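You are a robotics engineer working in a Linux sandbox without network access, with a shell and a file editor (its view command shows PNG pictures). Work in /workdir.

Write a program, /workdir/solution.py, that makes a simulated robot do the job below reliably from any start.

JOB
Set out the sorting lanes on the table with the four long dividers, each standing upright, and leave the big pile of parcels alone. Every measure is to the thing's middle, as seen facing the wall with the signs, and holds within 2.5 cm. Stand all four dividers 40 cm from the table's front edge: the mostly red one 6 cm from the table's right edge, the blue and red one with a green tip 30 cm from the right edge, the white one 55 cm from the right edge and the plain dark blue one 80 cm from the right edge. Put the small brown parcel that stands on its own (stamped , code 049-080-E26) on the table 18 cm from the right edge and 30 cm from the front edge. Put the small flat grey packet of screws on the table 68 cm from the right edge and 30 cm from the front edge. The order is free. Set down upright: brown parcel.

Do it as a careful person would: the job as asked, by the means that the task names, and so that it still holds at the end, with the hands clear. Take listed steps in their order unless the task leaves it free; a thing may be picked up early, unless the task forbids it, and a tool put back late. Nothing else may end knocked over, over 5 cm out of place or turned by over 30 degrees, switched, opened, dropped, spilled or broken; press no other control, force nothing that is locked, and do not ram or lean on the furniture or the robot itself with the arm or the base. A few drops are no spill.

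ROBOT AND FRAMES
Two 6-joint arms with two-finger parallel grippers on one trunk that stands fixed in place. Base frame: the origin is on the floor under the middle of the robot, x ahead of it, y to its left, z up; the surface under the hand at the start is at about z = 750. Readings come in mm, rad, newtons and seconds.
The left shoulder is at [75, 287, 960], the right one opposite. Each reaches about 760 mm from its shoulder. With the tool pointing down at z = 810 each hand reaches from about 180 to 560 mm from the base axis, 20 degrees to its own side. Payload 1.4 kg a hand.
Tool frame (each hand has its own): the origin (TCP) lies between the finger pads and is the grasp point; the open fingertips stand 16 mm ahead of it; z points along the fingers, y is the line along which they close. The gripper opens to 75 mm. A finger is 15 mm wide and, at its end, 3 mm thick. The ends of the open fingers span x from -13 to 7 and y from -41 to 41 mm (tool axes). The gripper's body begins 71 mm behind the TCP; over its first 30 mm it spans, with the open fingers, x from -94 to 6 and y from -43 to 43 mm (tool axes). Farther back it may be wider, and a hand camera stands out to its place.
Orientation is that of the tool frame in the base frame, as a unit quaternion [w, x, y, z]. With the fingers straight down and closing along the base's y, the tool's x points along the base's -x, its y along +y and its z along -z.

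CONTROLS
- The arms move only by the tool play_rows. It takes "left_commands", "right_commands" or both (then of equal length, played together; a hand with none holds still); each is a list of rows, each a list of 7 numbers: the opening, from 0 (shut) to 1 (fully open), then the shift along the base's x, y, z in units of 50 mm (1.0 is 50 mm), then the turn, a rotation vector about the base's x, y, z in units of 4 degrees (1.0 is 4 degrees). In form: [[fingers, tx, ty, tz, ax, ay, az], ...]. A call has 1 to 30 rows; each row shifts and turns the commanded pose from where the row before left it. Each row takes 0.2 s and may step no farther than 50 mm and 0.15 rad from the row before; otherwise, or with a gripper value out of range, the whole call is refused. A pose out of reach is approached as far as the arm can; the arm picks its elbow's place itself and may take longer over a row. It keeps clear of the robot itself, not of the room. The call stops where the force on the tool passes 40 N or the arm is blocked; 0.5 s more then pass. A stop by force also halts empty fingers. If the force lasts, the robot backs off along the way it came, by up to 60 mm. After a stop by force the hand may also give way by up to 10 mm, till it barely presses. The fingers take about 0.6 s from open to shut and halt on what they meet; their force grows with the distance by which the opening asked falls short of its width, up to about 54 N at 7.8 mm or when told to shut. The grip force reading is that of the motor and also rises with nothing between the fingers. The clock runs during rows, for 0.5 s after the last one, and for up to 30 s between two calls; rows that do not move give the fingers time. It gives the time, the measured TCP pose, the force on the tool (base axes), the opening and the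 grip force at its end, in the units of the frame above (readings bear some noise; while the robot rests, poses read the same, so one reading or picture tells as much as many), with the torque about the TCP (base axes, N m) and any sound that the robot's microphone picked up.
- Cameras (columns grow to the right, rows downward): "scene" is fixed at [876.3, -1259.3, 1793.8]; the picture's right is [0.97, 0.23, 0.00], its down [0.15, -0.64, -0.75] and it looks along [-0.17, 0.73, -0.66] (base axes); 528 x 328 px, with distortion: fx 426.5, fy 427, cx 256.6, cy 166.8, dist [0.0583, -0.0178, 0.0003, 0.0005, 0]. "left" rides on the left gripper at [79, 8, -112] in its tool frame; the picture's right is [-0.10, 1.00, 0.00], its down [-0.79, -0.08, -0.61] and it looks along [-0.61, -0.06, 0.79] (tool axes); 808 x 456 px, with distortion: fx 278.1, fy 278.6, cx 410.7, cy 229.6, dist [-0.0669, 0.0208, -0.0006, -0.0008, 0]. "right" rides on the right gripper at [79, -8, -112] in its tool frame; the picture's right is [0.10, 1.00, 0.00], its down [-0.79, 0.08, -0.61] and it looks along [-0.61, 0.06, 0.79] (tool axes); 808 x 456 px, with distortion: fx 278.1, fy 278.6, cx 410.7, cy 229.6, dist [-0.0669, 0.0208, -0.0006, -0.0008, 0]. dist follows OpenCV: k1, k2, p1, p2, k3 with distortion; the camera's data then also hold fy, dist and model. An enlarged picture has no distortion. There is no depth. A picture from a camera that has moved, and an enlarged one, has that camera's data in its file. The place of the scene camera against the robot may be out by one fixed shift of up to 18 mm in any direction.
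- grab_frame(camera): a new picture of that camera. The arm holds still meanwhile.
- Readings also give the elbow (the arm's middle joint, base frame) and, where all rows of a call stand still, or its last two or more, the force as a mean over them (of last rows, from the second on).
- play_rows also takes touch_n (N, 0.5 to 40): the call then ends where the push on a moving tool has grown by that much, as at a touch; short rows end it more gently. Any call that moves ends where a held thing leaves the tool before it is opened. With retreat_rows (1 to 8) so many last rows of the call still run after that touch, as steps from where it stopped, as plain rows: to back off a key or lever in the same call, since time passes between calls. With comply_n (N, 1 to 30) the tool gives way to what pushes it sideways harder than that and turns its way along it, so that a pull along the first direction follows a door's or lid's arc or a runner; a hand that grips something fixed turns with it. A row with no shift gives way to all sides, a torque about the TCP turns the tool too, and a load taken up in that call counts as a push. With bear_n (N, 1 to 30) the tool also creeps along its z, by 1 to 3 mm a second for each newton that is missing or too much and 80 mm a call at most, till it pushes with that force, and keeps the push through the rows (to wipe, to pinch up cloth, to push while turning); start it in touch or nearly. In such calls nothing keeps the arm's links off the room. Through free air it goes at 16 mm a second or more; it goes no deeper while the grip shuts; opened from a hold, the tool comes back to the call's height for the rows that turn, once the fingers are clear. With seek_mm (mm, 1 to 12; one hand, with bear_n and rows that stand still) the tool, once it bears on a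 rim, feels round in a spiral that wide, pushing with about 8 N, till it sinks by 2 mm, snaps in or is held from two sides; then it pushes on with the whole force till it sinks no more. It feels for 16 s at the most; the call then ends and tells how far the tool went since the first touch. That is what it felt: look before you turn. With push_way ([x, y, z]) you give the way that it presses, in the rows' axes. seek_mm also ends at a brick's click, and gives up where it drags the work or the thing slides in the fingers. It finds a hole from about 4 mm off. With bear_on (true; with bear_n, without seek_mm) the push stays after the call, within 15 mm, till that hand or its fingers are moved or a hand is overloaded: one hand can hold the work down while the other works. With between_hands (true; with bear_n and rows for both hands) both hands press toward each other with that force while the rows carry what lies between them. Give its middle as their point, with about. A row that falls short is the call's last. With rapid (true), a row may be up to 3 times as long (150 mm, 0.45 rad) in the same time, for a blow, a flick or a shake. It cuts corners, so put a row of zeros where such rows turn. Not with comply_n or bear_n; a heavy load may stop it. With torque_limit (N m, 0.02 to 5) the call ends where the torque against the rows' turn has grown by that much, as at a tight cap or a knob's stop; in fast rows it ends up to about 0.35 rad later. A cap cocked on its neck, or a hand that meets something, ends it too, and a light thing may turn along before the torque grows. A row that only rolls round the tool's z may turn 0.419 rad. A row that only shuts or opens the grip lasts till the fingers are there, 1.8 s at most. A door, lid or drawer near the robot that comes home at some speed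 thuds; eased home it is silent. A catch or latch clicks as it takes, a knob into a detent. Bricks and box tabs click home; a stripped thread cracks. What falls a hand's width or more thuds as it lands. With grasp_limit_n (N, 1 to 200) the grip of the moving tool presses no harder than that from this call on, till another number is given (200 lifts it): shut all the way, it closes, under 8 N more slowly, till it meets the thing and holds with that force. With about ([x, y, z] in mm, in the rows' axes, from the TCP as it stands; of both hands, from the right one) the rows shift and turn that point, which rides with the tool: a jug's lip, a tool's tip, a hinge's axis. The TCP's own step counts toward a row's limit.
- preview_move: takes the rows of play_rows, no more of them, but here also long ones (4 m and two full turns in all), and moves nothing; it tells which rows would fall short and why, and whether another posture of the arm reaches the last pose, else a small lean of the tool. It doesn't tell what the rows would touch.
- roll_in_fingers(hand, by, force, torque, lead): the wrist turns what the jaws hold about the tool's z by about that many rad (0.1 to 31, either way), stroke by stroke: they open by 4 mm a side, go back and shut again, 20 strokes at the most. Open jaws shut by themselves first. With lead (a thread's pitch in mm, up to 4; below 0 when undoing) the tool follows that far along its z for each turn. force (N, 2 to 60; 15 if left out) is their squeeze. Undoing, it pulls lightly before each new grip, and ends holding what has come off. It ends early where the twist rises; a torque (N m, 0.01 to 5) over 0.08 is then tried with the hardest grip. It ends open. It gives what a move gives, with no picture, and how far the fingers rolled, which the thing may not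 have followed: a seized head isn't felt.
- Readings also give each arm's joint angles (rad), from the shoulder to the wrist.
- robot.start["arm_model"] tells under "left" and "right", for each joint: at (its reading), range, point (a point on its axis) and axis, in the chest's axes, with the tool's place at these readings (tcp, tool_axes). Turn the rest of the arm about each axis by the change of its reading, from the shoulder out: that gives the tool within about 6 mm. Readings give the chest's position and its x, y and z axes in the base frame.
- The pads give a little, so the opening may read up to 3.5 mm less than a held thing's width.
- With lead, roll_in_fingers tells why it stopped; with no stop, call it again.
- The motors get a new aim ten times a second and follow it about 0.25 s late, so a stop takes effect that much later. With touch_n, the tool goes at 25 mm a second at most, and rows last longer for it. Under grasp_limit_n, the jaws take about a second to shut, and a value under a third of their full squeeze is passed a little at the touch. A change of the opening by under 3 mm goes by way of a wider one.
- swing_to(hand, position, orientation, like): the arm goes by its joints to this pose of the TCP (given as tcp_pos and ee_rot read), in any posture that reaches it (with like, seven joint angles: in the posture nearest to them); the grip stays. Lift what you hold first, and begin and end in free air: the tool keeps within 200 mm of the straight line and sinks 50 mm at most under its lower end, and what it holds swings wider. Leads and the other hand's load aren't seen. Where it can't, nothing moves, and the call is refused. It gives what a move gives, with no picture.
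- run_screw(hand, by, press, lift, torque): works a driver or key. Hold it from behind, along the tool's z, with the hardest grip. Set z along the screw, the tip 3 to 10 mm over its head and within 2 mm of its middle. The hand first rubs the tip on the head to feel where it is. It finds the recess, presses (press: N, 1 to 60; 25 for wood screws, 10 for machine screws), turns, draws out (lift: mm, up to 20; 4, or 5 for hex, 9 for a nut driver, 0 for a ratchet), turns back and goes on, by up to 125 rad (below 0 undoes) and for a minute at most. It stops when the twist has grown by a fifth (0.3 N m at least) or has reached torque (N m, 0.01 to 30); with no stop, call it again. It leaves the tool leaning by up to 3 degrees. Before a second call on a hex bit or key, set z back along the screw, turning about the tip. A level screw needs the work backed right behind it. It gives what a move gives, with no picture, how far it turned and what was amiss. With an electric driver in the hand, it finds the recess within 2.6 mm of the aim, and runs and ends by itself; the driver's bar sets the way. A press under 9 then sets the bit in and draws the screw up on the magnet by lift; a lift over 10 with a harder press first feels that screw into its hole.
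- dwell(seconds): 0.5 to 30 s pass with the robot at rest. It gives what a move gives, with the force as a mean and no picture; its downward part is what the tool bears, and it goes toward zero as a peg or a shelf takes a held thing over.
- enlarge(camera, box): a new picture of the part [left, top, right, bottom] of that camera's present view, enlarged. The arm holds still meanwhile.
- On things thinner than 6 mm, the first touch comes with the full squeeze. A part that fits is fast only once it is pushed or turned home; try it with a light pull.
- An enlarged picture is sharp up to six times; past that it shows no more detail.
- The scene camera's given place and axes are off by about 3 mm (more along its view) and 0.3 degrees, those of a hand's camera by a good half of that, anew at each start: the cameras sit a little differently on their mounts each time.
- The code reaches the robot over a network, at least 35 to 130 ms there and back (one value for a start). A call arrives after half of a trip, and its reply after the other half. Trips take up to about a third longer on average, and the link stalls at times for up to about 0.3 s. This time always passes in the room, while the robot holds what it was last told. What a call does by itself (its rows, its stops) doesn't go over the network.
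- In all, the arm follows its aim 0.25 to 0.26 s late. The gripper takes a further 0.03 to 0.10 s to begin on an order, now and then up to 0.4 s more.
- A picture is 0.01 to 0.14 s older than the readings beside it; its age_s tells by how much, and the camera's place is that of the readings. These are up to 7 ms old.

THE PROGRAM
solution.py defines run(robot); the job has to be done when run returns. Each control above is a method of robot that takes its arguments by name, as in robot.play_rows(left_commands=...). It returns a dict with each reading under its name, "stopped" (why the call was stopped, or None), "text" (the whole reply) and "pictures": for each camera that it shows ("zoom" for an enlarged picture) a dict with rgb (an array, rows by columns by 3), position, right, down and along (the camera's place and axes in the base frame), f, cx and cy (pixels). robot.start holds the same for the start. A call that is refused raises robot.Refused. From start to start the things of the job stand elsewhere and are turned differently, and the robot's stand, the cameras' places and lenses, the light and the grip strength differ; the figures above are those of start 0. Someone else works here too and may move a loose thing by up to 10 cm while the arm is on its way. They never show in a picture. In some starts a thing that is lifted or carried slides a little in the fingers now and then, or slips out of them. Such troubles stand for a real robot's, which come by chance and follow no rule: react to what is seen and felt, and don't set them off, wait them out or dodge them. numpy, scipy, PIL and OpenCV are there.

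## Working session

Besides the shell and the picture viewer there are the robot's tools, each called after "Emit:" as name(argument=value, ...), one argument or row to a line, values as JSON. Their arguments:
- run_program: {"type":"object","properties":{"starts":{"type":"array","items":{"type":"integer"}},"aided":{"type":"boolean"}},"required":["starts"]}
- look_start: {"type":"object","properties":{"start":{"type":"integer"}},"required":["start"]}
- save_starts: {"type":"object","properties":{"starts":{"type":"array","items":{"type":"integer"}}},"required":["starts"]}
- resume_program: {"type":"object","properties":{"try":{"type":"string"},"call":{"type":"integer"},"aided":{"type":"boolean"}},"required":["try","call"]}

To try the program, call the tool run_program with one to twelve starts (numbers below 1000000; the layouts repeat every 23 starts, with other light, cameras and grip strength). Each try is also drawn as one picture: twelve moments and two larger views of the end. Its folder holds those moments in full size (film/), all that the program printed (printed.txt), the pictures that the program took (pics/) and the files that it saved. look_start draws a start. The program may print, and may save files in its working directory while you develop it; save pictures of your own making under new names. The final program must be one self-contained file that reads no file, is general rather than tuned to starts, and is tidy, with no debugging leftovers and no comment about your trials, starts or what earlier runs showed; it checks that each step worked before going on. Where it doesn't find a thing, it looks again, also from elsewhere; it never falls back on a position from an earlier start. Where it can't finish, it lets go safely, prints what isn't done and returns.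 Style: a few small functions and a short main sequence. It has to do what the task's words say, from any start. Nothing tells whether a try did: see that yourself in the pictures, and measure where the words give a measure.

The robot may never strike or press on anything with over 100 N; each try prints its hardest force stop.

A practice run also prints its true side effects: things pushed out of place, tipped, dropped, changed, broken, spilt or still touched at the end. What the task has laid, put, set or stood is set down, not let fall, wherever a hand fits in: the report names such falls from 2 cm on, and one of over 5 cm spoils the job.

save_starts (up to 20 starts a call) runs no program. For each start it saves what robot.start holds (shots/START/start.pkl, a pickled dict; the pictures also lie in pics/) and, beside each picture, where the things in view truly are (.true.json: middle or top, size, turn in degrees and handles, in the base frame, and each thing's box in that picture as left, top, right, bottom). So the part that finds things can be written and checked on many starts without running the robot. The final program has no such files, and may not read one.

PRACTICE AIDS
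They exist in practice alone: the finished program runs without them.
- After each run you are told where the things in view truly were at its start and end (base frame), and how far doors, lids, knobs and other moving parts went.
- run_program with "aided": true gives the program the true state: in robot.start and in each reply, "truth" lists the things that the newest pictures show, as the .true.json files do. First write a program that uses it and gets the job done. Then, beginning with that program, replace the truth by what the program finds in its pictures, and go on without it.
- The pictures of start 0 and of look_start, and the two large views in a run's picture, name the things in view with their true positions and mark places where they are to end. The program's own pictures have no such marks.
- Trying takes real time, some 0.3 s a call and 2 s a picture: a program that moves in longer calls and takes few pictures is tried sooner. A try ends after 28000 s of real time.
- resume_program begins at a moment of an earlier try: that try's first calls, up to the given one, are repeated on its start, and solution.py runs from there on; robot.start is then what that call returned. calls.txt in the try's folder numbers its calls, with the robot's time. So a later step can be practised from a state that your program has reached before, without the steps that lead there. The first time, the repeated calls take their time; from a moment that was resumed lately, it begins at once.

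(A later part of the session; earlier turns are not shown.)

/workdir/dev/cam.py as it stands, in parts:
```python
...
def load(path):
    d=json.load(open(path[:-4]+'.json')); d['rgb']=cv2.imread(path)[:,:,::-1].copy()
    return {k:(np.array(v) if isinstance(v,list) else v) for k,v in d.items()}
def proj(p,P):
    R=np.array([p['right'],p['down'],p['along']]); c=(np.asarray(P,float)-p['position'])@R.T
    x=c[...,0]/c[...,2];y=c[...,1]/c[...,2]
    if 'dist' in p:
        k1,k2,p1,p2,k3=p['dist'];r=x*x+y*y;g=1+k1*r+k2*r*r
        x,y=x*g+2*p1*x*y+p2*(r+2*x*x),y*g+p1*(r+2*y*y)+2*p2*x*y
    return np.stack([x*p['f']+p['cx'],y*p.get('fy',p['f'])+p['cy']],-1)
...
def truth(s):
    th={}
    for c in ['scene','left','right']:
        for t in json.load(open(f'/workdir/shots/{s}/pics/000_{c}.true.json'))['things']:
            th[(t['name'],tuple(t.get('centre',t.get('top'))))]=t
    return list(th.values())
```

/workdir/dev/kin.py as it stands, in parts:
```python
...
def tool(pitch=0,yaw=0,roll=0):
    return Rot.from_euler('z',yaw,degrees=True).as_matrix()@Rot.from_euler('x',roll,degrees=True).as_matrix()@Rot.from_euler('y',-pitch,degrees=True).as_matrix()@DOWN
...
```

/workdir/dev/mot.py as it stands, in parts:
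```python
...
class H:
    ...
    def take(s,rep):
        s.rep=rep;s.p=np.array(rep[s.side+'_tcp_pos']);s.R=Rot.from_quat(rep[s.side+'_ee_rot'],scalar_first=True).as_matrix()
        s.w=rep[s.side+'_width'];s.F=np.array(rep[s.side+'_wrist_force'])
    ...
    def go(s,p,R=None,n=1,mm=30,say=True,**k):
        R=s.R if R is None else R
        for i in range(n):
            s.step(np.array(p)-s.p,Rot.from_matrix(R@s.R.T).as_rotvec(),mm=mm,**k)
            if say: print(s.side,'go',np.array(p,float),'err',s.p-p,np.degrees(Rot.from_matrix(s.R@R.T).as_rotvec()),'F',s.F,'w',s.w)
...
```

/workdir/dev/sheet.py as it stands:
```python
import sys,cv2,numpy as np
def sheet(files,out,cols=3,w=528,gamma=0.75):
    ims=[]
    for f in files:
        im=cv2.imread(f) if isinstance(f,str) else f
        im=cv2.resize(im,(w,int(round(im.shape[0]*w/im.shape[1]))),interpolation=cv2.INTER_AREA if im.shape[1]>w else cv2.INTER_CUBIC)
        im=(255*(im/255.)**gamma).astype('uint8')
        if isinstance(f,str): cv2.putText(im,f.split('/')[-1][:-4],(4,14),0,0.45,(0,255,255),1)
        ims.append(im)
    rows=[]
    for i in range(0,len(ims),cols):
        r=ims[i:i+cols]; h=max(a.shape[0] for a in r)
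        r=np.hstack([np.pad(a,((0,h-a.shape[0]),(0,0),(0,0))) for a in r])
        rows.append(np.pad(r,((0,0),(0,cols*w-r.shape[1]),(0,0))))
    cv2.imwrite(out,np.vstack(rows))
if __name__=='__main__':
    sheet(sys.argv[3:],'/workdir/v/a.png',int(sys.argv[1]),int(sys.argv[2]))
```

```bash
cd /workdir; for s in 0 23 46; do echo == $s; cat runs/018_start$s/log.txt;cat runs/018_start$s/printed.txt; done
```

```text
== 0
down hand [ 561.3 -332.1  788.9] 0.2 w 74.9 0.0 div [([685.0, -332.0, 786.0], -90.0, 0)]
close hand [ 560.8 -331.9  788.4] 0.2 w 15.2 0.1 div [([685.0, -332.0, 786.0], -90.0, 0)]
close hand [ 560.9 -331.9  788.3] 0.2 w 6.6 0.0 div [([685.0, -332.0, 786.0], -90.0, 0)]
twist hand [ 561.  -330.5  788.5] -1.1 w 6.6 0.1 div [([685.0, -332.0, 786.0], -90.0, 0)]
twist hand [ 560.2 -330.7  787.5] -3.4 w 6.6 0.3 div [([685.0, -333.0, 786.0], -90.0, 0)]
twist hand [ 560.2 -330.9  787.4] -5.0 w 7.0 0.9 div [([685.0, -334.0, 786.0], -90.0, 1)]
twist hand [ 560.3 -331.2  787.4] -6.9 w 7.0 3.1 div [([685.0, -334.0, 787.0], -90.0, 2)]
diag hand [ 549.5 -343.4  789.3] -6.8 w 6.6 0.2 div [([674.0, -348.0, 787.0], -92.0, 2)]
diag hand [ 501.3 -391.   785.2] -7.0 w 6.6 0.1 div [([628.0, -395.0, 786.0], -92.0, 1)]
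x tw hand [ 450.2 -393.   784.5] -7.9 w 6.6 0.5 div [([578.0, -398.0, 786.0], -93.0, 1)]
x tw hand [ 499.4 -393.9  790.2] -8.5 w 6.6 0.1 div [([625.0, -404.0, 786.0], -95.0, 1)]
x hand [ 548.2 -393.2  789.9] -8.5 w 6.6 0.5 div [([672.0, -407.0, 786.0], -96.0, 0)]
twist hand [ 548.9 -393.9  789.5] -6.3 w 6.6 0.1 div [([672.0, -406.0, 786.0], -96.0, 0)]
twist hand [ 549.9 -393.8  791. ] -3.4 w 6.6 0.1 div [([672.0, -405.0, 786.0], -96.0, 0)]
twist hand [ 549.7 -393.6  791.5] -0.5 w 7.0 1.9 div [([672.0, -404.0, 786.0], -96.0, 1)]
twist hand [ 549.9 -393.5  791.1] 2.4 w 7.0 0.9 div [([673.0, -397.0, 786.0], -93.0, 1)]
twist hand [ 550.4 -393.3  791.1] 5.4 w 7.0 0.5 div [([674.0, -391.0, 787.0], -90.0, 1)]
twist hand [ 550.9 -393.3  791.5] 8.5 w 7.0 0.5 div [([674.0, -383.0, 787.0], -86.0, 1)]
diag hand [ 499.2 -374.2  783.9] 8.9 w 6.6 0.3 div [([627.0, -361.0, 786.0], -84.0, 1)]
diag hand [ 548.8 -354.8  791.3] 9.0 w 6.6 0.2 div [([671.0, -344.0, 786.0], -84.0, 1)]
open hand [ 549.1 -355.7  791.9] 9.0 w 44.9 0.0 div [([671.0, -343.0, 786.0], -84.0, 0)]
   STOP stopped in row 5 (right hand): the held thing left the tool; the commanded pose is now the measured one
== 23
down hand [ 559.4 -332.4  787.3] -0.2 w 75.0 0.1 div [([685.0, -332.0, 786.0], -90.0, 0)]
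close hand [ 559.1 -332.2  787.1] -0.4 w 14.8 0.1 div [([685.0, -332.0, 786.0], -90.0, 0)]
close hand [ 558.9 -332.5  786.8] -0.4 w 9.6 0.0 div [([685.0, -332.0, 786.0], -90.0, 0)]
twist hand [ 558.8 -332.1  786.9] -2.2 w 9.6 0.1 div [([685.0, -333.0, 786.0], -90.0, 0)]
twist hand [ 558.7 -332.4  786.7] -4.1 w 9.6 0.1 div [([685.0, -333.0, 786.0], -90.0, 0)]
twist hand [ 558.8 -332.1  786.8] -6.1 w 9.6 0.2 div [([685.0, -334.0, 786.0], -90.0, 1)]
twist hand [ 558.8 -332.3  786.8] -8.2 w 9.6 0.1 div [([685.0, -334.0, 787.0], -90.0, 2)]
diag hand [ 504.8 -379.6  778.2] -8.6 w 9.8 0.1 div [([662.0, -392.0, 786.0], -96.0, 0)]
diag hand [ 455.6 -428.9  779.3] -8.6 w 9.8 0.0 div [([647.0, -429.0, 786.0], -91.0, 0)]
x tw hand [ 405.5 -430.3  779.3] -9.4 w 9.1 0.0 div [([619.0, -457.0, 786.0], -99.0, 0)]
x tw hand [ 457.  -431.4  786.2] -10.2 w 9.1 0.0 div [([622.0, -456.0, 786.0], -99.0, 0)]
x hand [ 506.6 -432.2  786.7] -10.2 w 9.1 0.5 div [([627.0, -452.0, 786.0], -99.0, 0)]
twist hand [ 506.6 -432.4  786.9] -8.0 w 9.1 0.0 div [([627.0, -452.0, 786.0], -99.0, 0)]
twist hand [ 506.8 -432.6  786.7] -5.1 w 9.1 0.0 div [([627.0, -451.0, 786.0], -99.0, 0)]
twist hand [ 507.  -431.3  786.4] -2.0 w 9.1 0.0 div [([627.0, -449.0, 786.0], -100.0, 0)]
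twist hand [ 506.8 -431.1  786.5] 0.7 w 9.4 1.2 div [([628.0, -445.0, 786.0], -98.0, 1)]
twist hand [ 506.8 -430.7  786.7] 3.8 w 9.2 0.2 div [([628.0, -438.0, 786.0], -95.0, 1)]
twist hand [ 507.3 -430.8  786.5] 6.8 w 9.2 0.5 div [([629.0, -432.0, 787.0], -92.0, 1)]
diag hand [ 455.6 -412.4  779.6] 7.1 w 9.1 0.2 div [([584.0, -410.0, 786.0], -90.0, 0)]
diag hand [ 506.3 -392.5  786.1] 7.6 w 9.1 0.0 div [([629.0, -393.0, 786.0], -90.0, 1)]
open hand [ 507.  -391.9  786.1] 7.7 w 45.1 0.1 div [([629.0, -393.0, 786.0], -90.0, 0)]
== 46
down hand [ 561.6 -331.6  789.6] -0.2 w 74.9 0.2 div [([685.0, -332.0, 786.0], -90.0, 0)]
close hand [ 561.5 -331.5  789.4] -0.1 w 14.4 0.2 div [([685.0, -332.0, 786.0], -90.0, 0)]
close hand [ 561.5 -331.5  789.3] -0.1 w 5.3 1.2 div [([685.0, -334.0, 786.0], -90.0, 0)]
twist hand [ 561.5 -331.8  789.3] -1.9 w 5.3 1.8 div [([685.0, -334.0, 786.0], -90.0, 1)]
twist hand [ 561.4 -331.3  789.2] -3.4 w 5.7 3.3 div [([685.0, -334.0, 786.0], -90.0, 1)]
twist hand [ 561.5 -331.6  789.4] -5.1 w 6.1 5.5 div [([685.0, -334.0, 786.0], -90.0, 1)]
twist hand [ 561.6 -333.2  789.6] -7.1 w 6.8 7.4 div [([685.0, -334.0, 787.0], -90.0, 2)]
diag hand [ 554.1 -344.1  791.9] -6.9 w 5.3 0.6 div [([677.0, -356.0, 788.0], -95.0, 2)]
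diag hand [ 505.  -392.8  786.8] -7.3 w 5.3 0.8 div [([630.0, -403.0, 787.0], -96.0, 1)]
x tw hand [ 454.6 -392.7  786.2] -8.2 w 5.3 1.0 div [([580.0, -404.0, 787.0], -97.0, 1)]
x tw hand [ 502.6 -394.8  792.4] -8.9 w 5.3 0.4 div [([626.0, -412.0, 787.0], -98.0, 2)]
x hand [ 553.9 -394.9  792.6] -8.8 w 5.3 0.5 div [([676.0, -415.0, 786.0], -99.0, 1)]
twist hand [ 553.7 -395.4  792.5] -6.6 w 5.3 1.4 div [([676.0, -412.0, 786.0], -98.0, 1)]
twist hand [ 554.1 -395.4  793.3] -3.7 w 5.3 1.2 div [([677.0, -404.0, 787.0], -95.0, 1)]
twist hand [ 554.1 -394.1  793.4] -0.7 w 5.3 1.0 div [([678.0, -396.0, 786.0], -92.0, 1)]
twist hand [ 554.6 -393.1  793.7] 2.5 w 5.3 1.3 div [([678.0, -389.0, 787.0], -88.0, 1)]
twist hand [ 555.  -394.4  793. ] 5.4 w 5.3 0.7 div [([678.0, -383.0, 786.0], -85.0, 1)]
twist hand [ 553.9 -394.3  793.1] 8.2 w 5.3 0.8 div [([677.0, -377.0, 787.0], -83.0, 1)]
diag hand [ 509.3 -377.1  790. ] 8.8 w 5.3 1.1 div [([632.0, -360.0, 786.0], -82.0, 0)]
diag hand [ 553.1 -355.4  793.3] 8.8 w 5.3 0.2 div [([676.0, -339.0, 789.0], -82.0, 2)]
open hand [ 553.2 -356.2  793.9] 8.8 w 45.2 0.1 div [([676.0, -338.0, 786.0], -82.0, 0)]
   STOP stopped in row 5 (right hand): the held thing left the tool; the commanded pose is now the measured one
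```

```bash
cd /workdir; cat > solution.py <<'EOF'
import sys; sys.path.insert(0,'/workdir/dev')
from mot import *
def run(robot):
    s=int(__import__('os').getcwd().split('start')[-1])//23
    b=[6.6,6.2][s%2]
    f=open('log.txt','w'); rng=np.random.default_rng(s)
    R=H(robot,'right');L=H(robot,'left')
    z=lambda a:np.array([0,0,np.radians(a)])
    for k,(h,(x,y)) in enumerate(((R,(560,-332)),(R,(520,-139)),(L,(520,59)),(L,(560,401)))):
        h.grip=0.6
        h.go([x,y,880],tool(25),say=False); h.go([x,y,792],tool(25),n=2,say=False)
        out=[]
        def call(w,**k):
            t=h.rep['clock'];h.grip=w/75
            r=robot.play_rows(**{h.side+'_commands':[[w/75,0,0,0,0,0,0]]},**k); h.take(r)
            return h.w,r[h.side+'_gripper_force'],r['clock']-t,bool(r['stopped'])
        def rows(rr):
            r=robot.play_rows(**{h.side+'_commands':rr}); h.take(r); return bool(r['stopped'])
        for i in range(10):
            h.go([x,y+rng.uniform(-5,5),792],tool(25,rng.uniform(-5,5),rng.uniform(-3,3)),say=False)
            p=call(14); q=call(b)
            sg=(-1)**i; g=h.grip
            st=rows([[g,0,0,0,0,0,sg*.5]]*2+[[g,sg*.1,0,0,0,0,0]]*2+[[g,0,0,0,0,0,-sg*.5]]*4+[[g,-sg*.1,0,0,0,0,0]]*2+[[g,0,0,0,0,0,sg*.5]]*2)
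            call(45)
            out.append((p[0],*q,st))
        print(b,' '.join(f"{v[1]}/{v[2]:.0f}/{v[3]:.1f}{'!'*v[4]}{'*'*v[5]}" for v in out),file=f,flush=True)
        h.go([x,y,880],say=False)
        if y==-139: h.go([350,-300,950],say=False)
    L.go([350,100,950],tool(0),say=False)
EOF
```

```text
(no output)
```

Emit:
run_program(
  starts=[0,23,46,69,92,115],
  aided=true,
)

```text
start 0: the program ran to its end; ended at 310 s after 218 calls; force stops 0; side effects: none; picture: runs/019_start0/film.png
truly, at the start (base frame, mm): divider middle [685.0, -332.0, 786.0], turned -90.0 degrees; sorting table top [795.0, -50.0, 750.0], turned -90.0 degrees; parcel middle [350.0, -260.0, 790.0], turned 0.0 degrees; green-tipped divider middle [632.0, -135.0, 786.0], turned -90.0 degrees; divider middle [633.0, 59.0, 786.0], turned -90.0 degrees; screw packet middle [311.0, 254.0, 758.0], turned -10.0 degrees; divider middle [658.0, 401.0, 786.0], turned -90.0 degrees
truly, at the end (base frame, mm): divider middle [691.0, -323.0, 786.0], turned -88.0 degrees; sorting table top [795.0, -50.0, 750.0], turned -90.0 degrees; parcel middle [350.0, -260.0, 790.0], turned 0.0 degrees; green-tipped divider middle [650.0, -142.0, 786.0], turned -91.0 degrees; divider middle [635.0, 54.0, 786.0], turned -93.0 degrees; screw packet middle [311.0, 254.0, 758.0], turned -10.0 degrees; divider middle [697.0, 399.0, 786.0], turned -88.0 degrees

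start 23: the program ran to its end; ended at 313 s after 218 calls; force stops 0; side effects: divider broken; divider broken; divider broken; picture: runs/019_start23/film.png
truly, at the start (base frame, mm): divider middle [685.0, -332.0, 786.0], turned -90.0 degrees; sorting table top [795.0, -50.0, 750.0], turned -90.0 degrees; parcel middle [350.0, -260.0, 790.0], turned 0.0 degrees; green-tipped divider middle [632.0, -135.0, 786.0], turned -90.0 degrees; divider middle [633.0, 59.0, 786.0], turned -90.0 degrees; screw packet middle [311.0, 254.0, 758.0], turned -10.0 degrees; divider middle [658.0, 401.0, 786.0], turned -90.0 degrees
truly, at the end (base frame, mm): divider middle [719.0, -328.0, 786.0], turned -88.0 degrees; sorting table top [795.0, -50.0, 750.0], turned -90.0 degrees; parcel middle [350.0, -260.0, 790.0], turned 0.0 degrees; green-tipped divider middle [647.0, -130.0, 786.0], turned -86.0 degrees; divider middle [649.0, 45.0, 786.0], turned -94.0 degrees; screw packet middle [311.0, 254.0, 758.0], turned -10.0 degrees; divider middle [680.0, 404.0, 786.0], turned -89.0 degrees

start 46: the program ran to its end; ended at 311 s after 218 calls; force stops 0; side effects: none; picture: runs/019_start46/film.png
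truly, at the start (base frame, mm): divider middle [685.0, -332.0, 786.0], turned -90.0 degrees; sorting table top [795.0, -50.0, 750.0], turned -90.0 degrees; parcel middle [350.0, -260.0, 790.0], turned 0.0 degrees; green-tipped divider middle [632.0, -135.0, 786.0], turned -90.0 degrees; divider middle [633.0, 59.0, 786.0], turned -90.0 degrees; screw packet middle [311.0, 254.0, 758.0], turned -10.0 degrees; divider middle [658.0, 401.0, 786.0], turned -90.0 degrees
truly, at the end (base frame, mm): divider middle [712.0, -338.0, 786.0], turned -93.0 degrees; sorting table top [795.0, -50.0, 750.0], turned -90.0 degrees; parcel middle [350.0, -260.0, 790.0], turned 0.0 degrees; green-tipped divider middle [655.0, -142.0, 786.0], turned -91.0 degrees; divider middle [642.0, 47.0, 786.0], turned -96.0 degrees; screw packet middle [311.0, 254.0, 758.0], turned -10.0 degrees; divider middle [680.0, 404.0, 786.0], turned -86.0 degrees

start 69: the program ran to its end; ended at 308 s after 218 calls; force stops 0; side effects: divider broken; divider broken; divider broken; picture: runs/019_start69/film.png
truly, at the start (base frame, mm): divider middle [685.0, -332.0, 786.0], turned -90.0 degrees; sorting table top [795.0, -50.0, 750.0], turned -90.0 degrees; parcel middle [350.0, -260.0, 790.0], turned 0.0 degrees; green-tipped divider middle [632.0, -135.0, 786.0], turned -90.0 degrees; divider middle [633.0, 59.0, 786.0], turned -90.0 degrees; screw packet middle [311.0, 254.0, 758.0], turned -10.0 degrees; divider middle [658.0, 401.0, 786.0], turned -90.0 degrees
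truly, at the end (base frame, mm): divider middle [711.0, -337.0, 786.0], turned -93.0 degrees; sorting table top [795.0, -50.0, 750.0], turned -90.0 degrees; parcel middle [351.0, -254.0, 790.0], turned -4.0 degrees; green-tipped divider middle [668.0, -138.0, 786.0], turned -89.0 degrees; divider middle [648.0, 56.0, 786.0], turned -89.0 degrees; screw packet middle [311.0, 254.0, 758.0], turned -10.0 degrees; divider middle [691.0, 405.0, 786.0], turned -90.0 degrees

start 92: the program ran to its end; ended at 318 s after 218 calls; force stops 0; side effects: none; picture: runs/019_start92/film.png
truly, at the start (base frame, mm): divider middle [685.0, -332.0, 786.0], turned -90.0 degrees; sorting table top [795.0, -50.0, 750.0], turned -90.0 degrees; parcel middle [350.0, -260.0, 790.0], turned 0.0 degrees; green-tipped divider middle [632.0, -135.0, 786.0], turned -90.0 degrees; divider middle [633.0, 59.0, 786.0], turned -90.0 degrees; screw packet middle [311.0, 254.0, 758.0], turned -10.0 degrees; divider middle [658.0, 401.0, 786.0], turned -90.0 degrees
truly, at the end (base frame, mm): divider middle [744.0, -328.0, 786.0], turned -90.0 degrees; sorting table top [795.0, -50.0, 750.0], turned -90.0 degrees; parcel middle [350.0, -260.0, 790.0], turned 0.0 degrees; green-tipped divider middle [660.0, -134.0, 786.0], turned -86.0 degrees; divider middle [638.0, 50.0, 786.0], turned -93.0 degrees; screw packet middle [311.0, 254.0, 758.0], turned -10.0 degrees; divider middle [682.0, 401.0, 786.0], turned -90.0 degrees

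start 115: the program ran to its end; ended at 338 s after 218 calls; force stops 0; side effects: divider broken; divider broken; picture: runs/019_start115/film.png
truly, at the start (base frame, mm): divider middle [685.0, -332.0, 786.0], turned -90.0 degrees; sorting table top [795.0, -50.0, 750.0], turned -90.0 degrees; parcel middle [350.0, -260.0, 790.0], turned 0.0 degrees; green-tipped divider middle [632.0, -135.0, 786.0], turned -90.0 degrees; divider middle [633.0, 59.0, 786.0], turned -90.0 degrees; screw packet middle [311.0, 254.0, 758.0], turned -10.0 degrees; divider middle [658.0, 401.0, 786.0], turned -90.0 degrees
truly, at the end (base frame, mm): divider middle [729.0, -315.0, 786.0], turned -85.0 degrees; sorting table top [795.0, -50.0, 750.0], turned -90.0 degrees; parcel middle [350.0, -254.0, 790.0], turned 1.0 degrees; green-tipped divider middle [663.0, -139.0, 786.0], turned -88.0 degrees; divider middle [645.0, 41.0, 786.0], turned -96.0 degrees; screw packet middle [311.0, 254.0, 758.0], turned -10.0 degrees; divider middle [674.0, 402.0, 786.0], turned -90.0 degrees
```

```bash
cd /workdir; for s in 0 23 46 69 92 115; do echo == $s; cat runs/019_start$s/log.txt; done
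```

```text
== 0
6.6 5.9/1/0.8 6.2/1/1.0 6.2/1/1.0 6.2/0/0.8 7.4/5/1.0* 7.4/0/1.0 6.6/0/1.2 7.0/0/1.0 6.2/1/0.9 6.2/0/1.0
6.6 6.2/0/1.0 6.6/0/1.0 7.0/0/1.0 7.0/0/0.8 6.2/0/0.8 6.6/0/1.0 5.9/1/1.0 7.4/0/1.0 6.6/0/1.0 5.9/0/0.9
6.6 6.2/1/1.0 6.2/0/0.9 6.6/0/1.0 5.9/0/1.0 6.2/0/1.0 6.2/0/0.9 6.6/0/1.0 7.4/0/1.0 7.0/0/0.8 5.9/0/1.0
6.6 5.9/1/1.0 5.9/0/1.0 5.9/1/1.5 7.4/0/0.8 6.6/1/0.8 6.6/0/4.2 7.4/0/1.0 7.0/0/1.0 6.2/0/1.0 6.6/0/1.0
== 23
6.2 6.3/2/1.0 6.6/3/1.0* 6.1/0/0.9 6.3/0/1.0 6.4/0/1.0 7.2/0/1.7 6.4/0/1.0 6.7/0/1.5 5.5/1/1.0 4.7/36/1.2
6.2 6.7/0/0.8 5.6/0/0.8 5.5/1/1.0 6.7/0/1.0 6.5/0/1.7 7.1/0/0.8 6.9/0/0.8 5.8/0/0.9 5.7/1/1.0 6.5/0/1.7
6.2 6.1/1/1.0 6.5/0/5.6 5.5/0/1.0 6.6/0/1.3 5.5/2/0.8 6.7/0/0.8 6.3/0/0.8 6.6/0/1.0 5.3/1/0.9 6.6/0/0.9
6.2 5.4/1/0.9 7.1/0/0.9 6.3/1/1.0 6.3/0/0.8 6.9/0/1.7 5.7/0/1.0 6.0/4/1.1 6.8/0/1.0 6.5/0/5.6 6.2/0/0.9
== 46
6.6 6.1/0/1.0 6.1/0/0.9 6.8/3/0.9* 6.5/0/0.8 7.2/0/0.9 6.5/1/0.9 7.2/0/1.5 6.5/0/0.9 6.8/0/0.9 6.5/3/1.0
6.6 6.1/1/1.0 5.7/0/0.8 7.6/0/1.0 6.8/1/1.2 6.8/2/1.0 7.2/0/1.1 6.8/0/1.2! 6.1/1/1.0 7.2/0/0.9 6.8/0/5.6
6.6 6.5/2/0.9 6.8/2/1.0 7.2/0/0.9 6.8/0/1.0 6.1/0/0.9 6.1/2/0.9 6.1/2/1.0 5.7/0/1.0 5.7/1/1.0 7.2/0/0.9
6.6 7.6/0/0.8 6.8/1/0.8 6.5/4/1.2! 6.1/1/1.0 5.7/1/0.8 7.2/0/1.0 7.2/1/5.6 6.8/0/1.0 5.7/1/1.0 7.2/0/1.0
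== 69
6.2 6.0/0/0.8 6.4/0/0.8 6.4/0/0.9 6.0/2/0.7 5.6/1/0.8 6.4/0/1.7 7.2/0/0.8 6.4/0/0.8 6.4/0/1.0 6.0/0/0.8
6.2 6.4/2/5.6 5.6/0/0.8 7.2/0/1.0 6.4/0/1.0 6.4/0/1.0 7.2/0/0.9 6.0/0/0.9 6.4/0/0.9 6.4/1/5.5 6.4/0/1.4
6.2 6.0/0/1.0 6.0/0/0.8 6.4/0/1.0 6.8/0/1.0 6.8/0/0.9 6.8/0/0.7 6.4/0/0.7 6.4/0/0.8 7.2/0/0.8 6.0/0/1.0
6.2 6.4/0/0.9 6.4/0/0.9 7.2/0/1.3 6.8/0/1.7 5.6/1/1.0 7.2/0/1.0 6.0/0/0.9 6.0/0/0.9 5.6/0/0.9 6.0/1/0.9
== 92
6.6 6.1/1/1.0 6.1/0/1.1 6.5/1/1.0 6.8/0/0.8 7.5/0/1.1 6.1/0/1.0 6.5/2/1.0 6.1/0/1.0 6.1/0/1.0 5.8/0/1.0
6.6 5.8/0/1.0 6.1/1/0.8 6.1/0/0.9 6.1/0/0.9 6.5/1/1.0 6.1/0/1.1 6.5/0/0.8 4.1/32/0.9 7.1/5/0.8* 6.8/0/0.9
6.6 6.1/2/0.8 6.5/2/1.1 6.5/0/1.1 6.8/0/1.1 7.1/0/1.1 6.5/0/1.0 7.1/0/1.0 5.8/0/1.0 5.8/0/0.8 5.8/1/1.1
6.6 7.5/0/1.0 7.1/0/1.3 6.1/1/0.8 6.5/2/1.1 6.1/0/1.0 6.1/0/1.0 6.5/0/0.8 6.5/0/1.1 6.8/0/1.0 6.5/1/1.4
== 115
6.2 6.0/0/1.1 6.0/0/1.2 6.0/0/1.1 6.4/1/1.1 6.0/0/1.0 6.4/1/0.8 6.4/1/5.6 5.6/1/1.0 6.4/1/1.1 6.4/0/1.0
6.2 7.2/0/1.4 6.4/0/1.1 6.4/0/1.0 6.0/2/1.1 7.2/0/0.9 6.4/0/1.8 7.2/0/1.1 6.8/0/1.1 5.6/2/1.1 6.8/0/1.1
6.2 6.0/0/1.1 6.4/2/1.0 6.4/1/5.7 5.6/0/0.9 6.8/0/1.0 6.4/0/1.3 6.4/0/1.7 6.4/0/1.1 6.8/0/1.1 6.4/0/0.9
6.2 6.4/0/1.3 7.2/0/1.0 7.2/0/1.0 7.2/0/1.0 6.4/2/0.9 6.0/0/1.0 6.0/0/1.0 6.4/0/5.7 6.4/0/1.7 5.6/1/0.8
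```

```bash
cd /workdir; python3 dev/sheet.py 4 480 $(for s in 0 1 2 3 4 5 6 7 8 9 10 11 12 13 14 15 16 17 18 19; do echo shots/$s/pics/000_scene.png; done); python3 - <<'EOF'
import json,numpy as np
for s in range(0,46,1):
    d=json.load(open(f'/workdir/shots/{s}/pics/000_scene.json'))
    if s<12 or s in(23,24,25): print(s,np.round(d['position']),round(d['f']),end=' | ')
EOF
```

```text
0 [  876. -1259.  1794.] 426 | 1 [1039.  840. 1551.] 317 | 2 [ 890. 1002. 1991.] 439 | 3 [ 684.  781. 1743.] 378 | 4 [1052. -844. 1676.] 272 | 5 [1075. -690. 1707.] 238 | 6 [ 675. -955. 1558.] 387 | 7 [1095. -854. 1516.] 286 | 8 [ 670. -685. 1802.] 321 | 9 [ 994. -930. 1467.] 308 | 10 [1034.  792. 1683.] 369 | 11 [ 724. -615. 1844.] 283 | 23 [ 892.  823. 1615.] 426 | 24 [ 785. -931. 1578.] 344 | 25 [ 992.  764. 1673.] 370 | 
```

View /workdir/v/a.png

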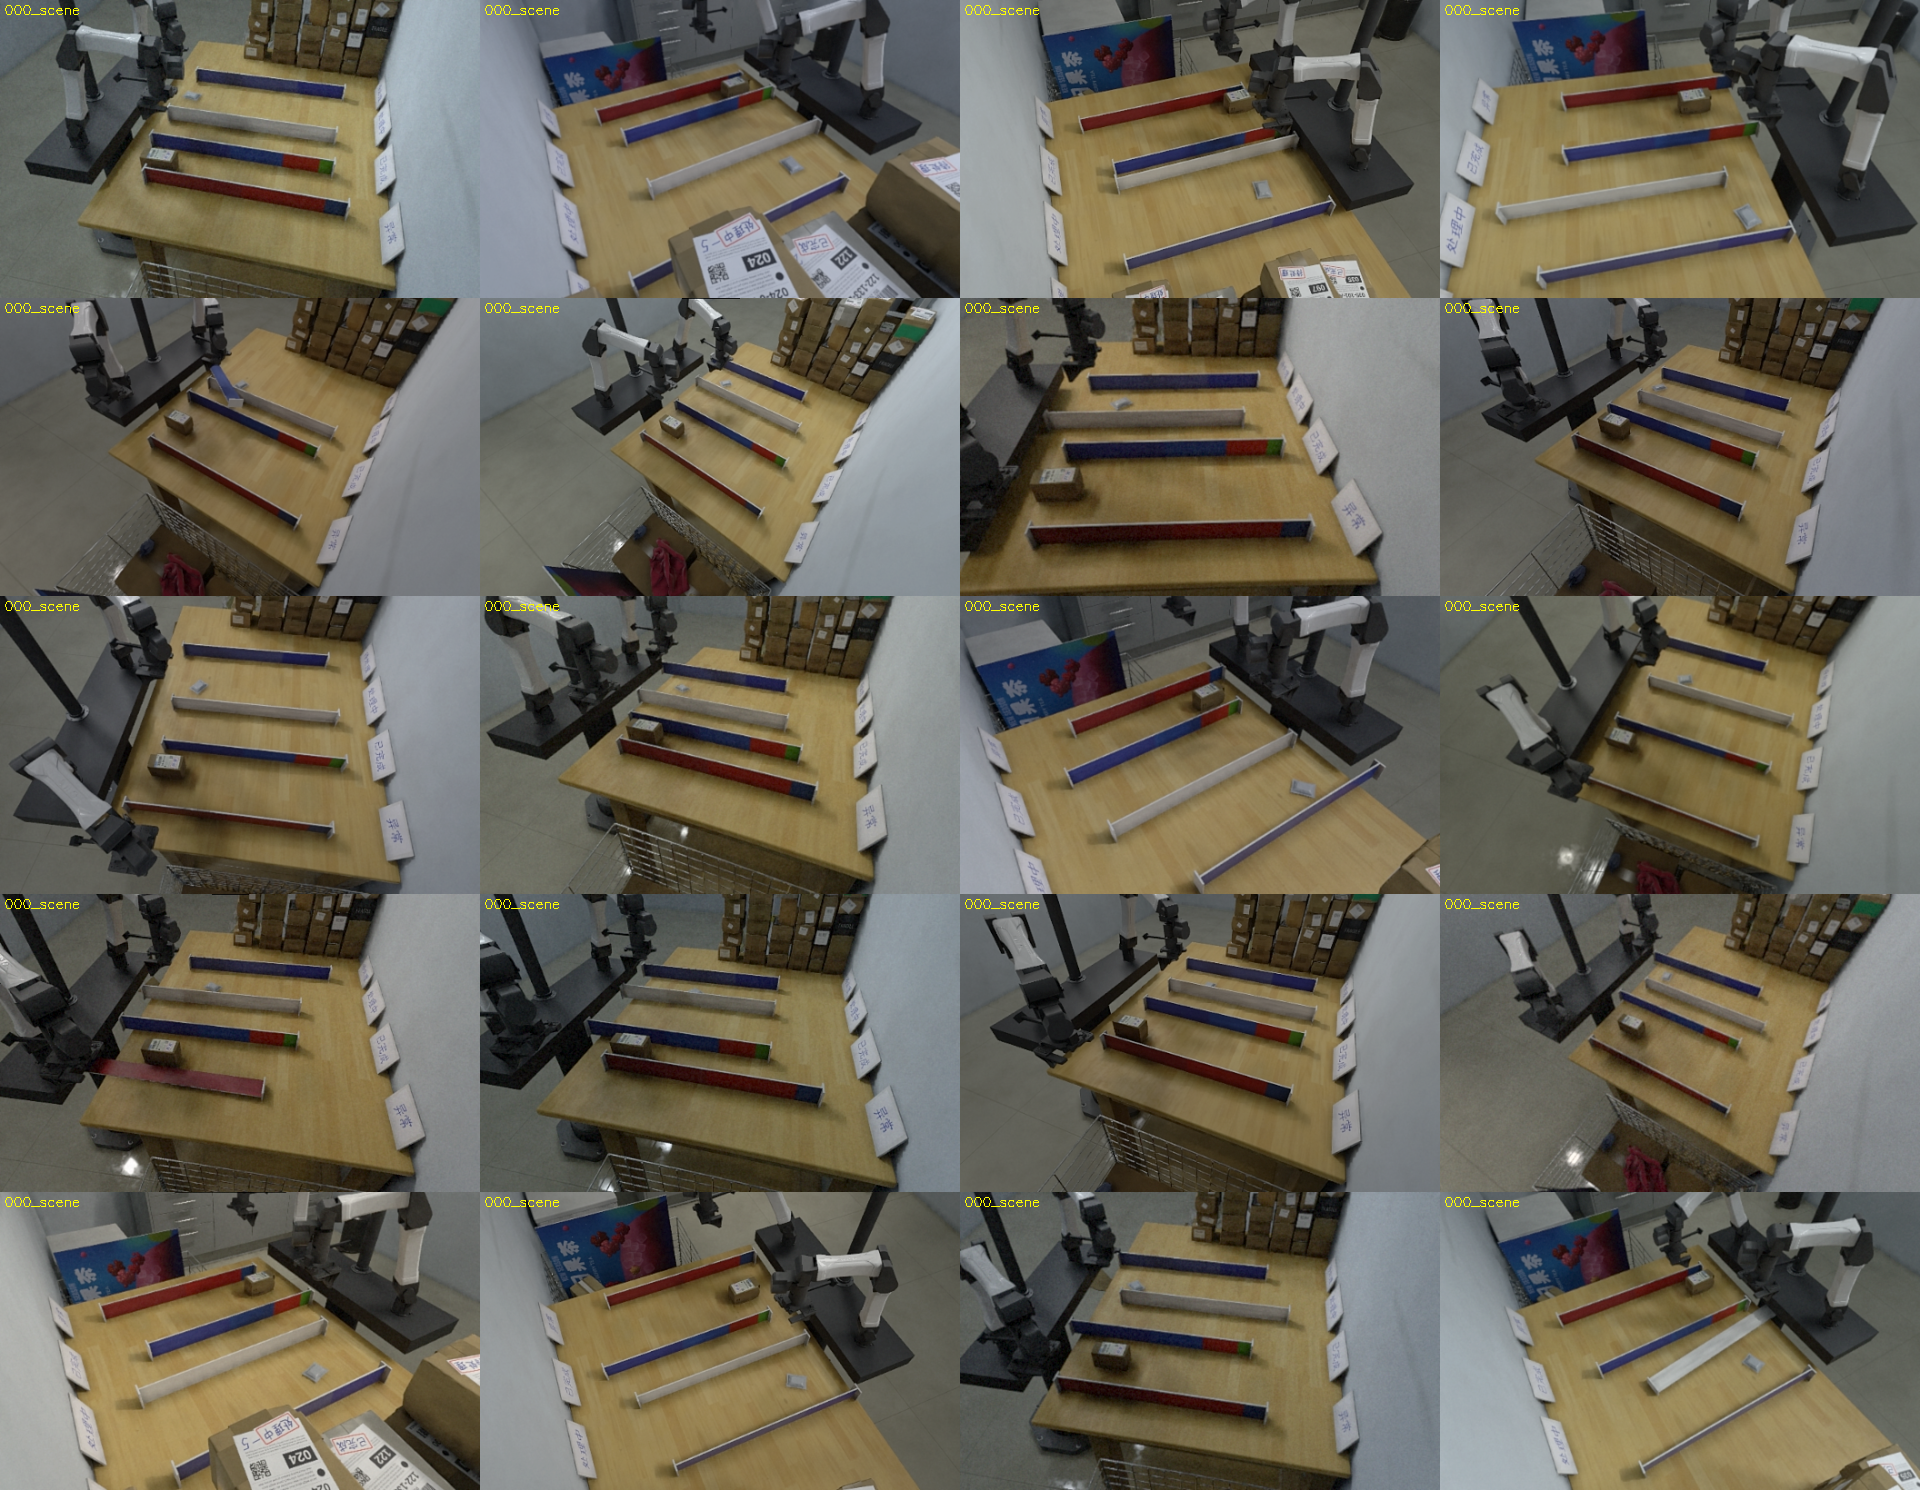

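```bash
cd /workdir; python3 dev/sheet.py 2 808 shots/1/pics/000_left.png shots/1/pics/000_right.png shots/6/pics/000_left.png shots/6/pics/000_right.png shots/21/pics/000_left.png shots/12/pics/000_right.png; cat shots/1/pics/000_scene.true.json | head -c 2500; ls runs/018_start0/pics | head -30 | tr '\n' ' '
```

```text
{"time_s": 0.0, "things": [{"name": "divider", "centre": [633.0, -294.0, 786.0], "size": [42.0, 732.0, 72.0], "yaw": -90.0, "tilt": 0, "foot_top_z": [750.0, 822.0], "box": [125, 76, 290, 139]}, {"name": "sorting table", "top": [795.0, 0.0, 750.0], "size": [960.0, 710.0], "yaw": -90.0}, {"name": "parcel", "centre": [350.0, -210.0, 790.0], "size": [130.0, 68.0, 80.0], "yaw": 0.0, "tilt": 0, "foot_top_z": [750.0, 830.0], "box": [265, 83, 297, 109]}, {"name": "green-tipped divider", "centre": [571.0, -106.0, 786.0], "size": [42.0, 732.0, 72.0], "yaw": -90.0, "tilt": 0, "foot_top_z": [750.0, 822.0], "box": [154, 91, 325, 162]}, {"name": "divider", "centre": [566.0, 197.0, 786.0], "size": [42.0, 732.0, 72.0], "yaw": -90.0, "tilt": 0, "foot_top_z": [750.0, 822.0], "box": [183, 128, 376, 221]}, {"name": "screw packet", "centre": [415.0, 309.0, 758.0], "size": [80.0, 60.0, 16.0], "yaw": 90.0, "tilt": 0, "foot_top_z": [750.0, 766.0], "box": [329, 172, 356, 192]}, {"name": "divider", "centre": [705.0, 475.0, 786.0], "size": [42.0, 732.0, 72.0], "yaw": -90.0, "tilt": 0, "foot_top_z": [750.0, 822.0], "box": [162, 188, 409, 330]}]}000_left.json 000_left.png 000_right.json 000_right.png 000_scene.json 000_scene.png 004_scene.json 004_scene.png 006_scene.json 006_scene.png 008_scene.json 008_scene.png 009_right.json 009_right.png 011_scene.json 011_scene.png 013_scene.json 013_scene.png 015_scene.json 015_scene.png 017_scene.json 017_scene.png 018_right.json 018_right.png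 020_scene.json 020_scene.png 022_scene.json 022_scene.png 024_scene.json 024_scene.png 
```

View /workdir/v/a.png

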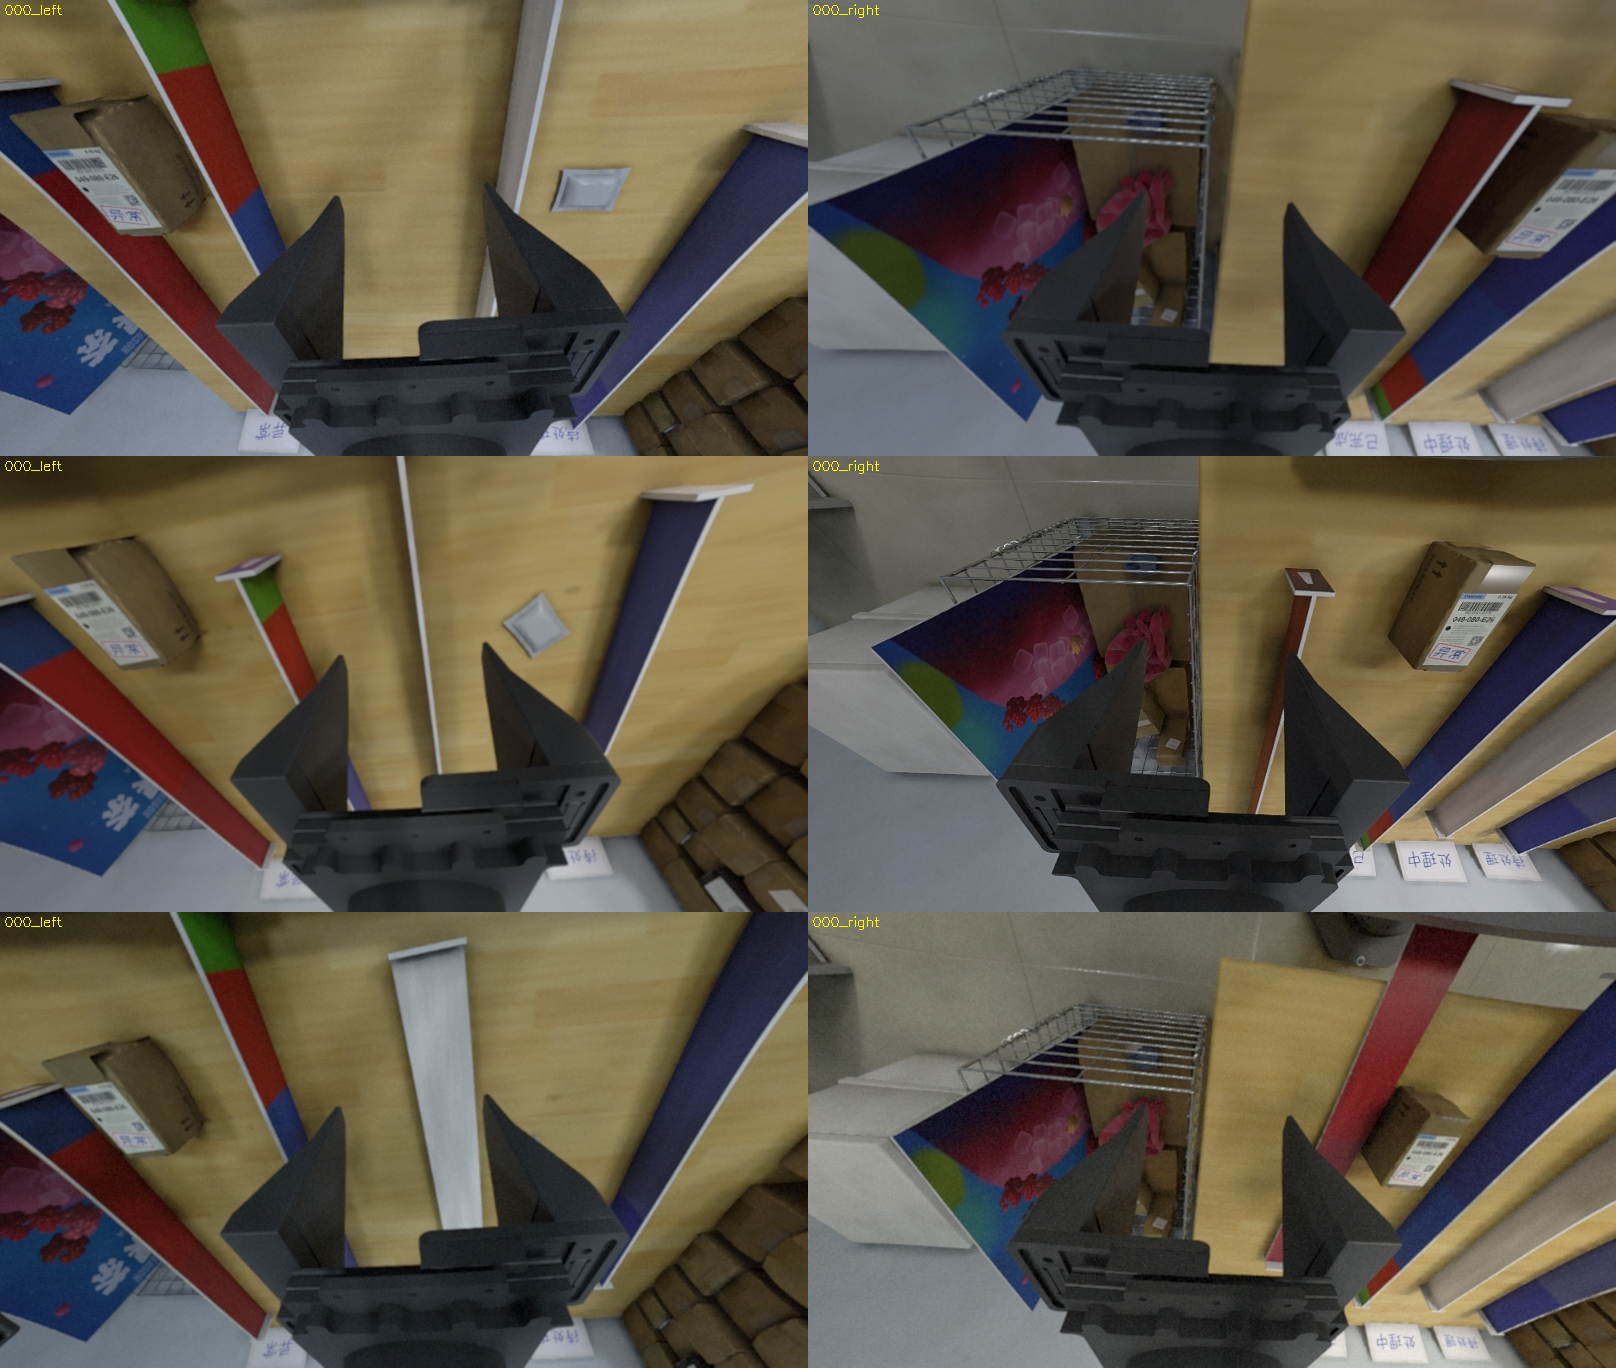

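```bash
cd /workdir; cat > dev/colstat.py <<'EOF'
import sys,os; sys.path.insert(0,'/workdir/dev')
from cam import *
np.set_printoptions(precision=2,suppress=True,linewidth=150)
S=sorted(int(s) for s in os.listdir('/workdir/shots'))
def named(s):
    T=truth(s); d=sorted([t for t in T if t['name']=='divider'],key=lambda t:t['centre'][1])
    o={'red':d[0],'white':d[1],'blue':d[2]} if len(d)==3 else {}
    if s%23==4: o['white'],o['blue']=sorted(d[1:],key=lambda t:t['tilt'])
    for t in T:
        if t['name'].startswith('green'):o['green']=t
        if t['name']=='parcel':o['parcel']=t
        if t['name'].startswith('screw'):o['packet']=t
        if t['name'].startswith('sorting'):o['table']=t
    return o
if __name__=='__main__':
  out={}
  for s in S:
    o=named(s)
    if len(o)<7: print(s,o.keys());continue
    p=load(f'/workdir/shots/{s}/pics/000_scene.png'); im=cv2.GaussianBlur(p['rgb'].astype('float32'),(0,0),0.7)
    def at(P):
        uv=np.round(proj(p,P)).astype(int); ok=(uv[:,0]>=0)&(uv[:,0]<528)&(uv[:,1]>=0)&(uv[:,1]<328)
        return im[uv[ok,1],uv[ok,0]]
    g=np.mgrid[250:1000:20,-450:550:20].reshape(2,-1).T
    w=np.median(at(np.c_[g,np.full(len(g),750)]),0)
    sg=1 if p['position'][1]<0 else -1
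    def add(k,P):
        c=at(np.array(P,float))
        if len(c)==0: return
        f=np.log(np.median(c,0)+4)-np.log(w+4); out.setdefault(k,[]).append([f[0]-f[1],f[2]-f[1],f.mean()])
    out.setdefault('woodrgb',[]).append(w)
    for k,segs in dict(red=[('red',-300,250),('redtip',310,345)],green=[('gblue',-330,-30),('gblue2',50,130),('gred',190,280),('ggreen',325,345)],white=[('white',-250,300)],blue=[('blue',-300,100),('blue2',180,330)]).items():
        t=o[k]
        if t['tilt']: continue
        for n,a,b in segs: add(n,[np.array(t['centre'])+[sg*x,0,0] for x in np.linspace(a,b,20)])
    add('packet',[np.array(o['packet']['centre'])+[0,0,8]])
    add('label',[np.array(o['parcel']['centre'])+[x,y,40] for x in range(-5,50,10) for y in (-10,0,10)])
    add('brown',[np.array(o['parcel']['centre'])+[x,-34*sg,0] for x in range(-40,50,10)])
  for k,v in out.items():
    v=np.array(v); print(k.ljust(8),np.percentile(v,10,axis=0),np.median(v,0),np.percentile(v,90,axis=0))
EOF
python3 dev/colstat.py
```

```text
5 dict_keys(['red', 'white', 'blue', 'parcel', 'green', 'packet'])
woodrgb  [84.31 72.97 44.18] [104.7   87.21  51.76] [119.38  99.88  58.64]
red      [ 0.97  0.15 -1.66] [ 1.2   0.34 -1.26] [ 1.31  0.42 -1.14]
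redtip   [-0.6   0.46 -1.53] [-0.39  0.96 -1.35] [-0.15  1.17  0.05]
gblue    [-0.26  1.19 -1.49] [-0.2   1.29 -0.84] [-0.1   1.36 -0.68]
gblue2   [-0.57  1.1  -1.29] [-0.46  1.21 -1.09] [-0.39  1.28 -0.87]
gred     [ 0.13 -0.05 -1.51] [ 1.34  0.05 -1.35] [ 1.46  0.49 -1.14]
ggreen   [-0.77 -1.26 -1.47] [-0.68 -1.01 -1.24] [-0.21  0.44 -0.97]
white    [-0.13  0.3  -0.04] [-0.11  0.41  0.21] [-0.06  0.45  0.34]
blue     [-0.16  0.45 -0.99] [-0.12  0.84 -0.53] [-0.01  0.99  0.13]
blue2    [-0.16  0.6  -1.16] [-0.11  1.22 -0.77] [ 0.02  1.48 -0.27]
packet   [-0.21  0.42  0.24] [-0.2   0.52  0.34] [-0.15  0.59  0.45]
label    [-0.19  0.39  0.15] [-0.17  0.46  0.34] [-0.15  0.52  0.51]
brown    [ 0.06 -0.18 -1.67] [ 0.11 -0.06 -1.04] [ 0.27  0.15 -0.78]
```

```bash
cd /workdir; cat > dev/cls.py <<'EOF'
import sys; sys.path.insert(0,'/workdir/dev')
from cam import *
from sheet import sheet
TONES=[(0,0,0,-.1,.45),(1,.11,-.05,-1.15,.35),(2,1.1,.3,-1.1,.6),(3,-.22,1.15,-.8,.6),(4,-.65,-.9,-1,.6),(5,-.14,.45,.2,.45),(6,-.18,.52,-1.3,.45)]
PAL=np.array([(200,170,90),(110,60,20),(230,20,20),(30,30,230),(20,200,20),(255,255,255),(30,30,30)])
def classes(p):
    im=cv2.GaussianBlur(p['rgb'].astype('float32'),(0,0),.7)
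    f=np.log(im+4)
    r,g,b=im.transpose(2,0,1)
    m=(r>g)&(r<1.45*g)&(b<.8*g)&(g>35)
    m&=g>np.percentile(g[m],30)
    f-=np.median(f[m],0)
    u,v,l=f[...,0]-f[...,1],f[...,2]-f[...,1],f.mean(2)
    d=np.stack([((u-a)**2+(v-b)**2)/.17**2+((l-c)/s)**2 for _,a,b,c,s in TONES],-1)
    e=np.exp(-.5*(d-d.min(-1,keepdims=True))); return e/e.sum(-1,keepdims=True)
if __name__=='__main__':
    ims=[]
    for f in sys.argv[3:]:
        p=load(f); ims.append((classes(p)@PAL)[...,::-1].astype('uint8'))
    sheet(ims,'/workdir/v/a.png',int(sys.argv[1]),int(sys.argv[2]),1)
EOF
python3 dev/cls.py 3 640 shots/{1,6,11,12,13,19}/pics/000_scene.png shots/1/pics/000_left.png shots/1/pics/000_right.png shots/6/pics/000_left.png shots/6/pics/000_right.png shots/21/pics/000_left.png shots/12/pics/000_right.png
```

```text
(no output)
```

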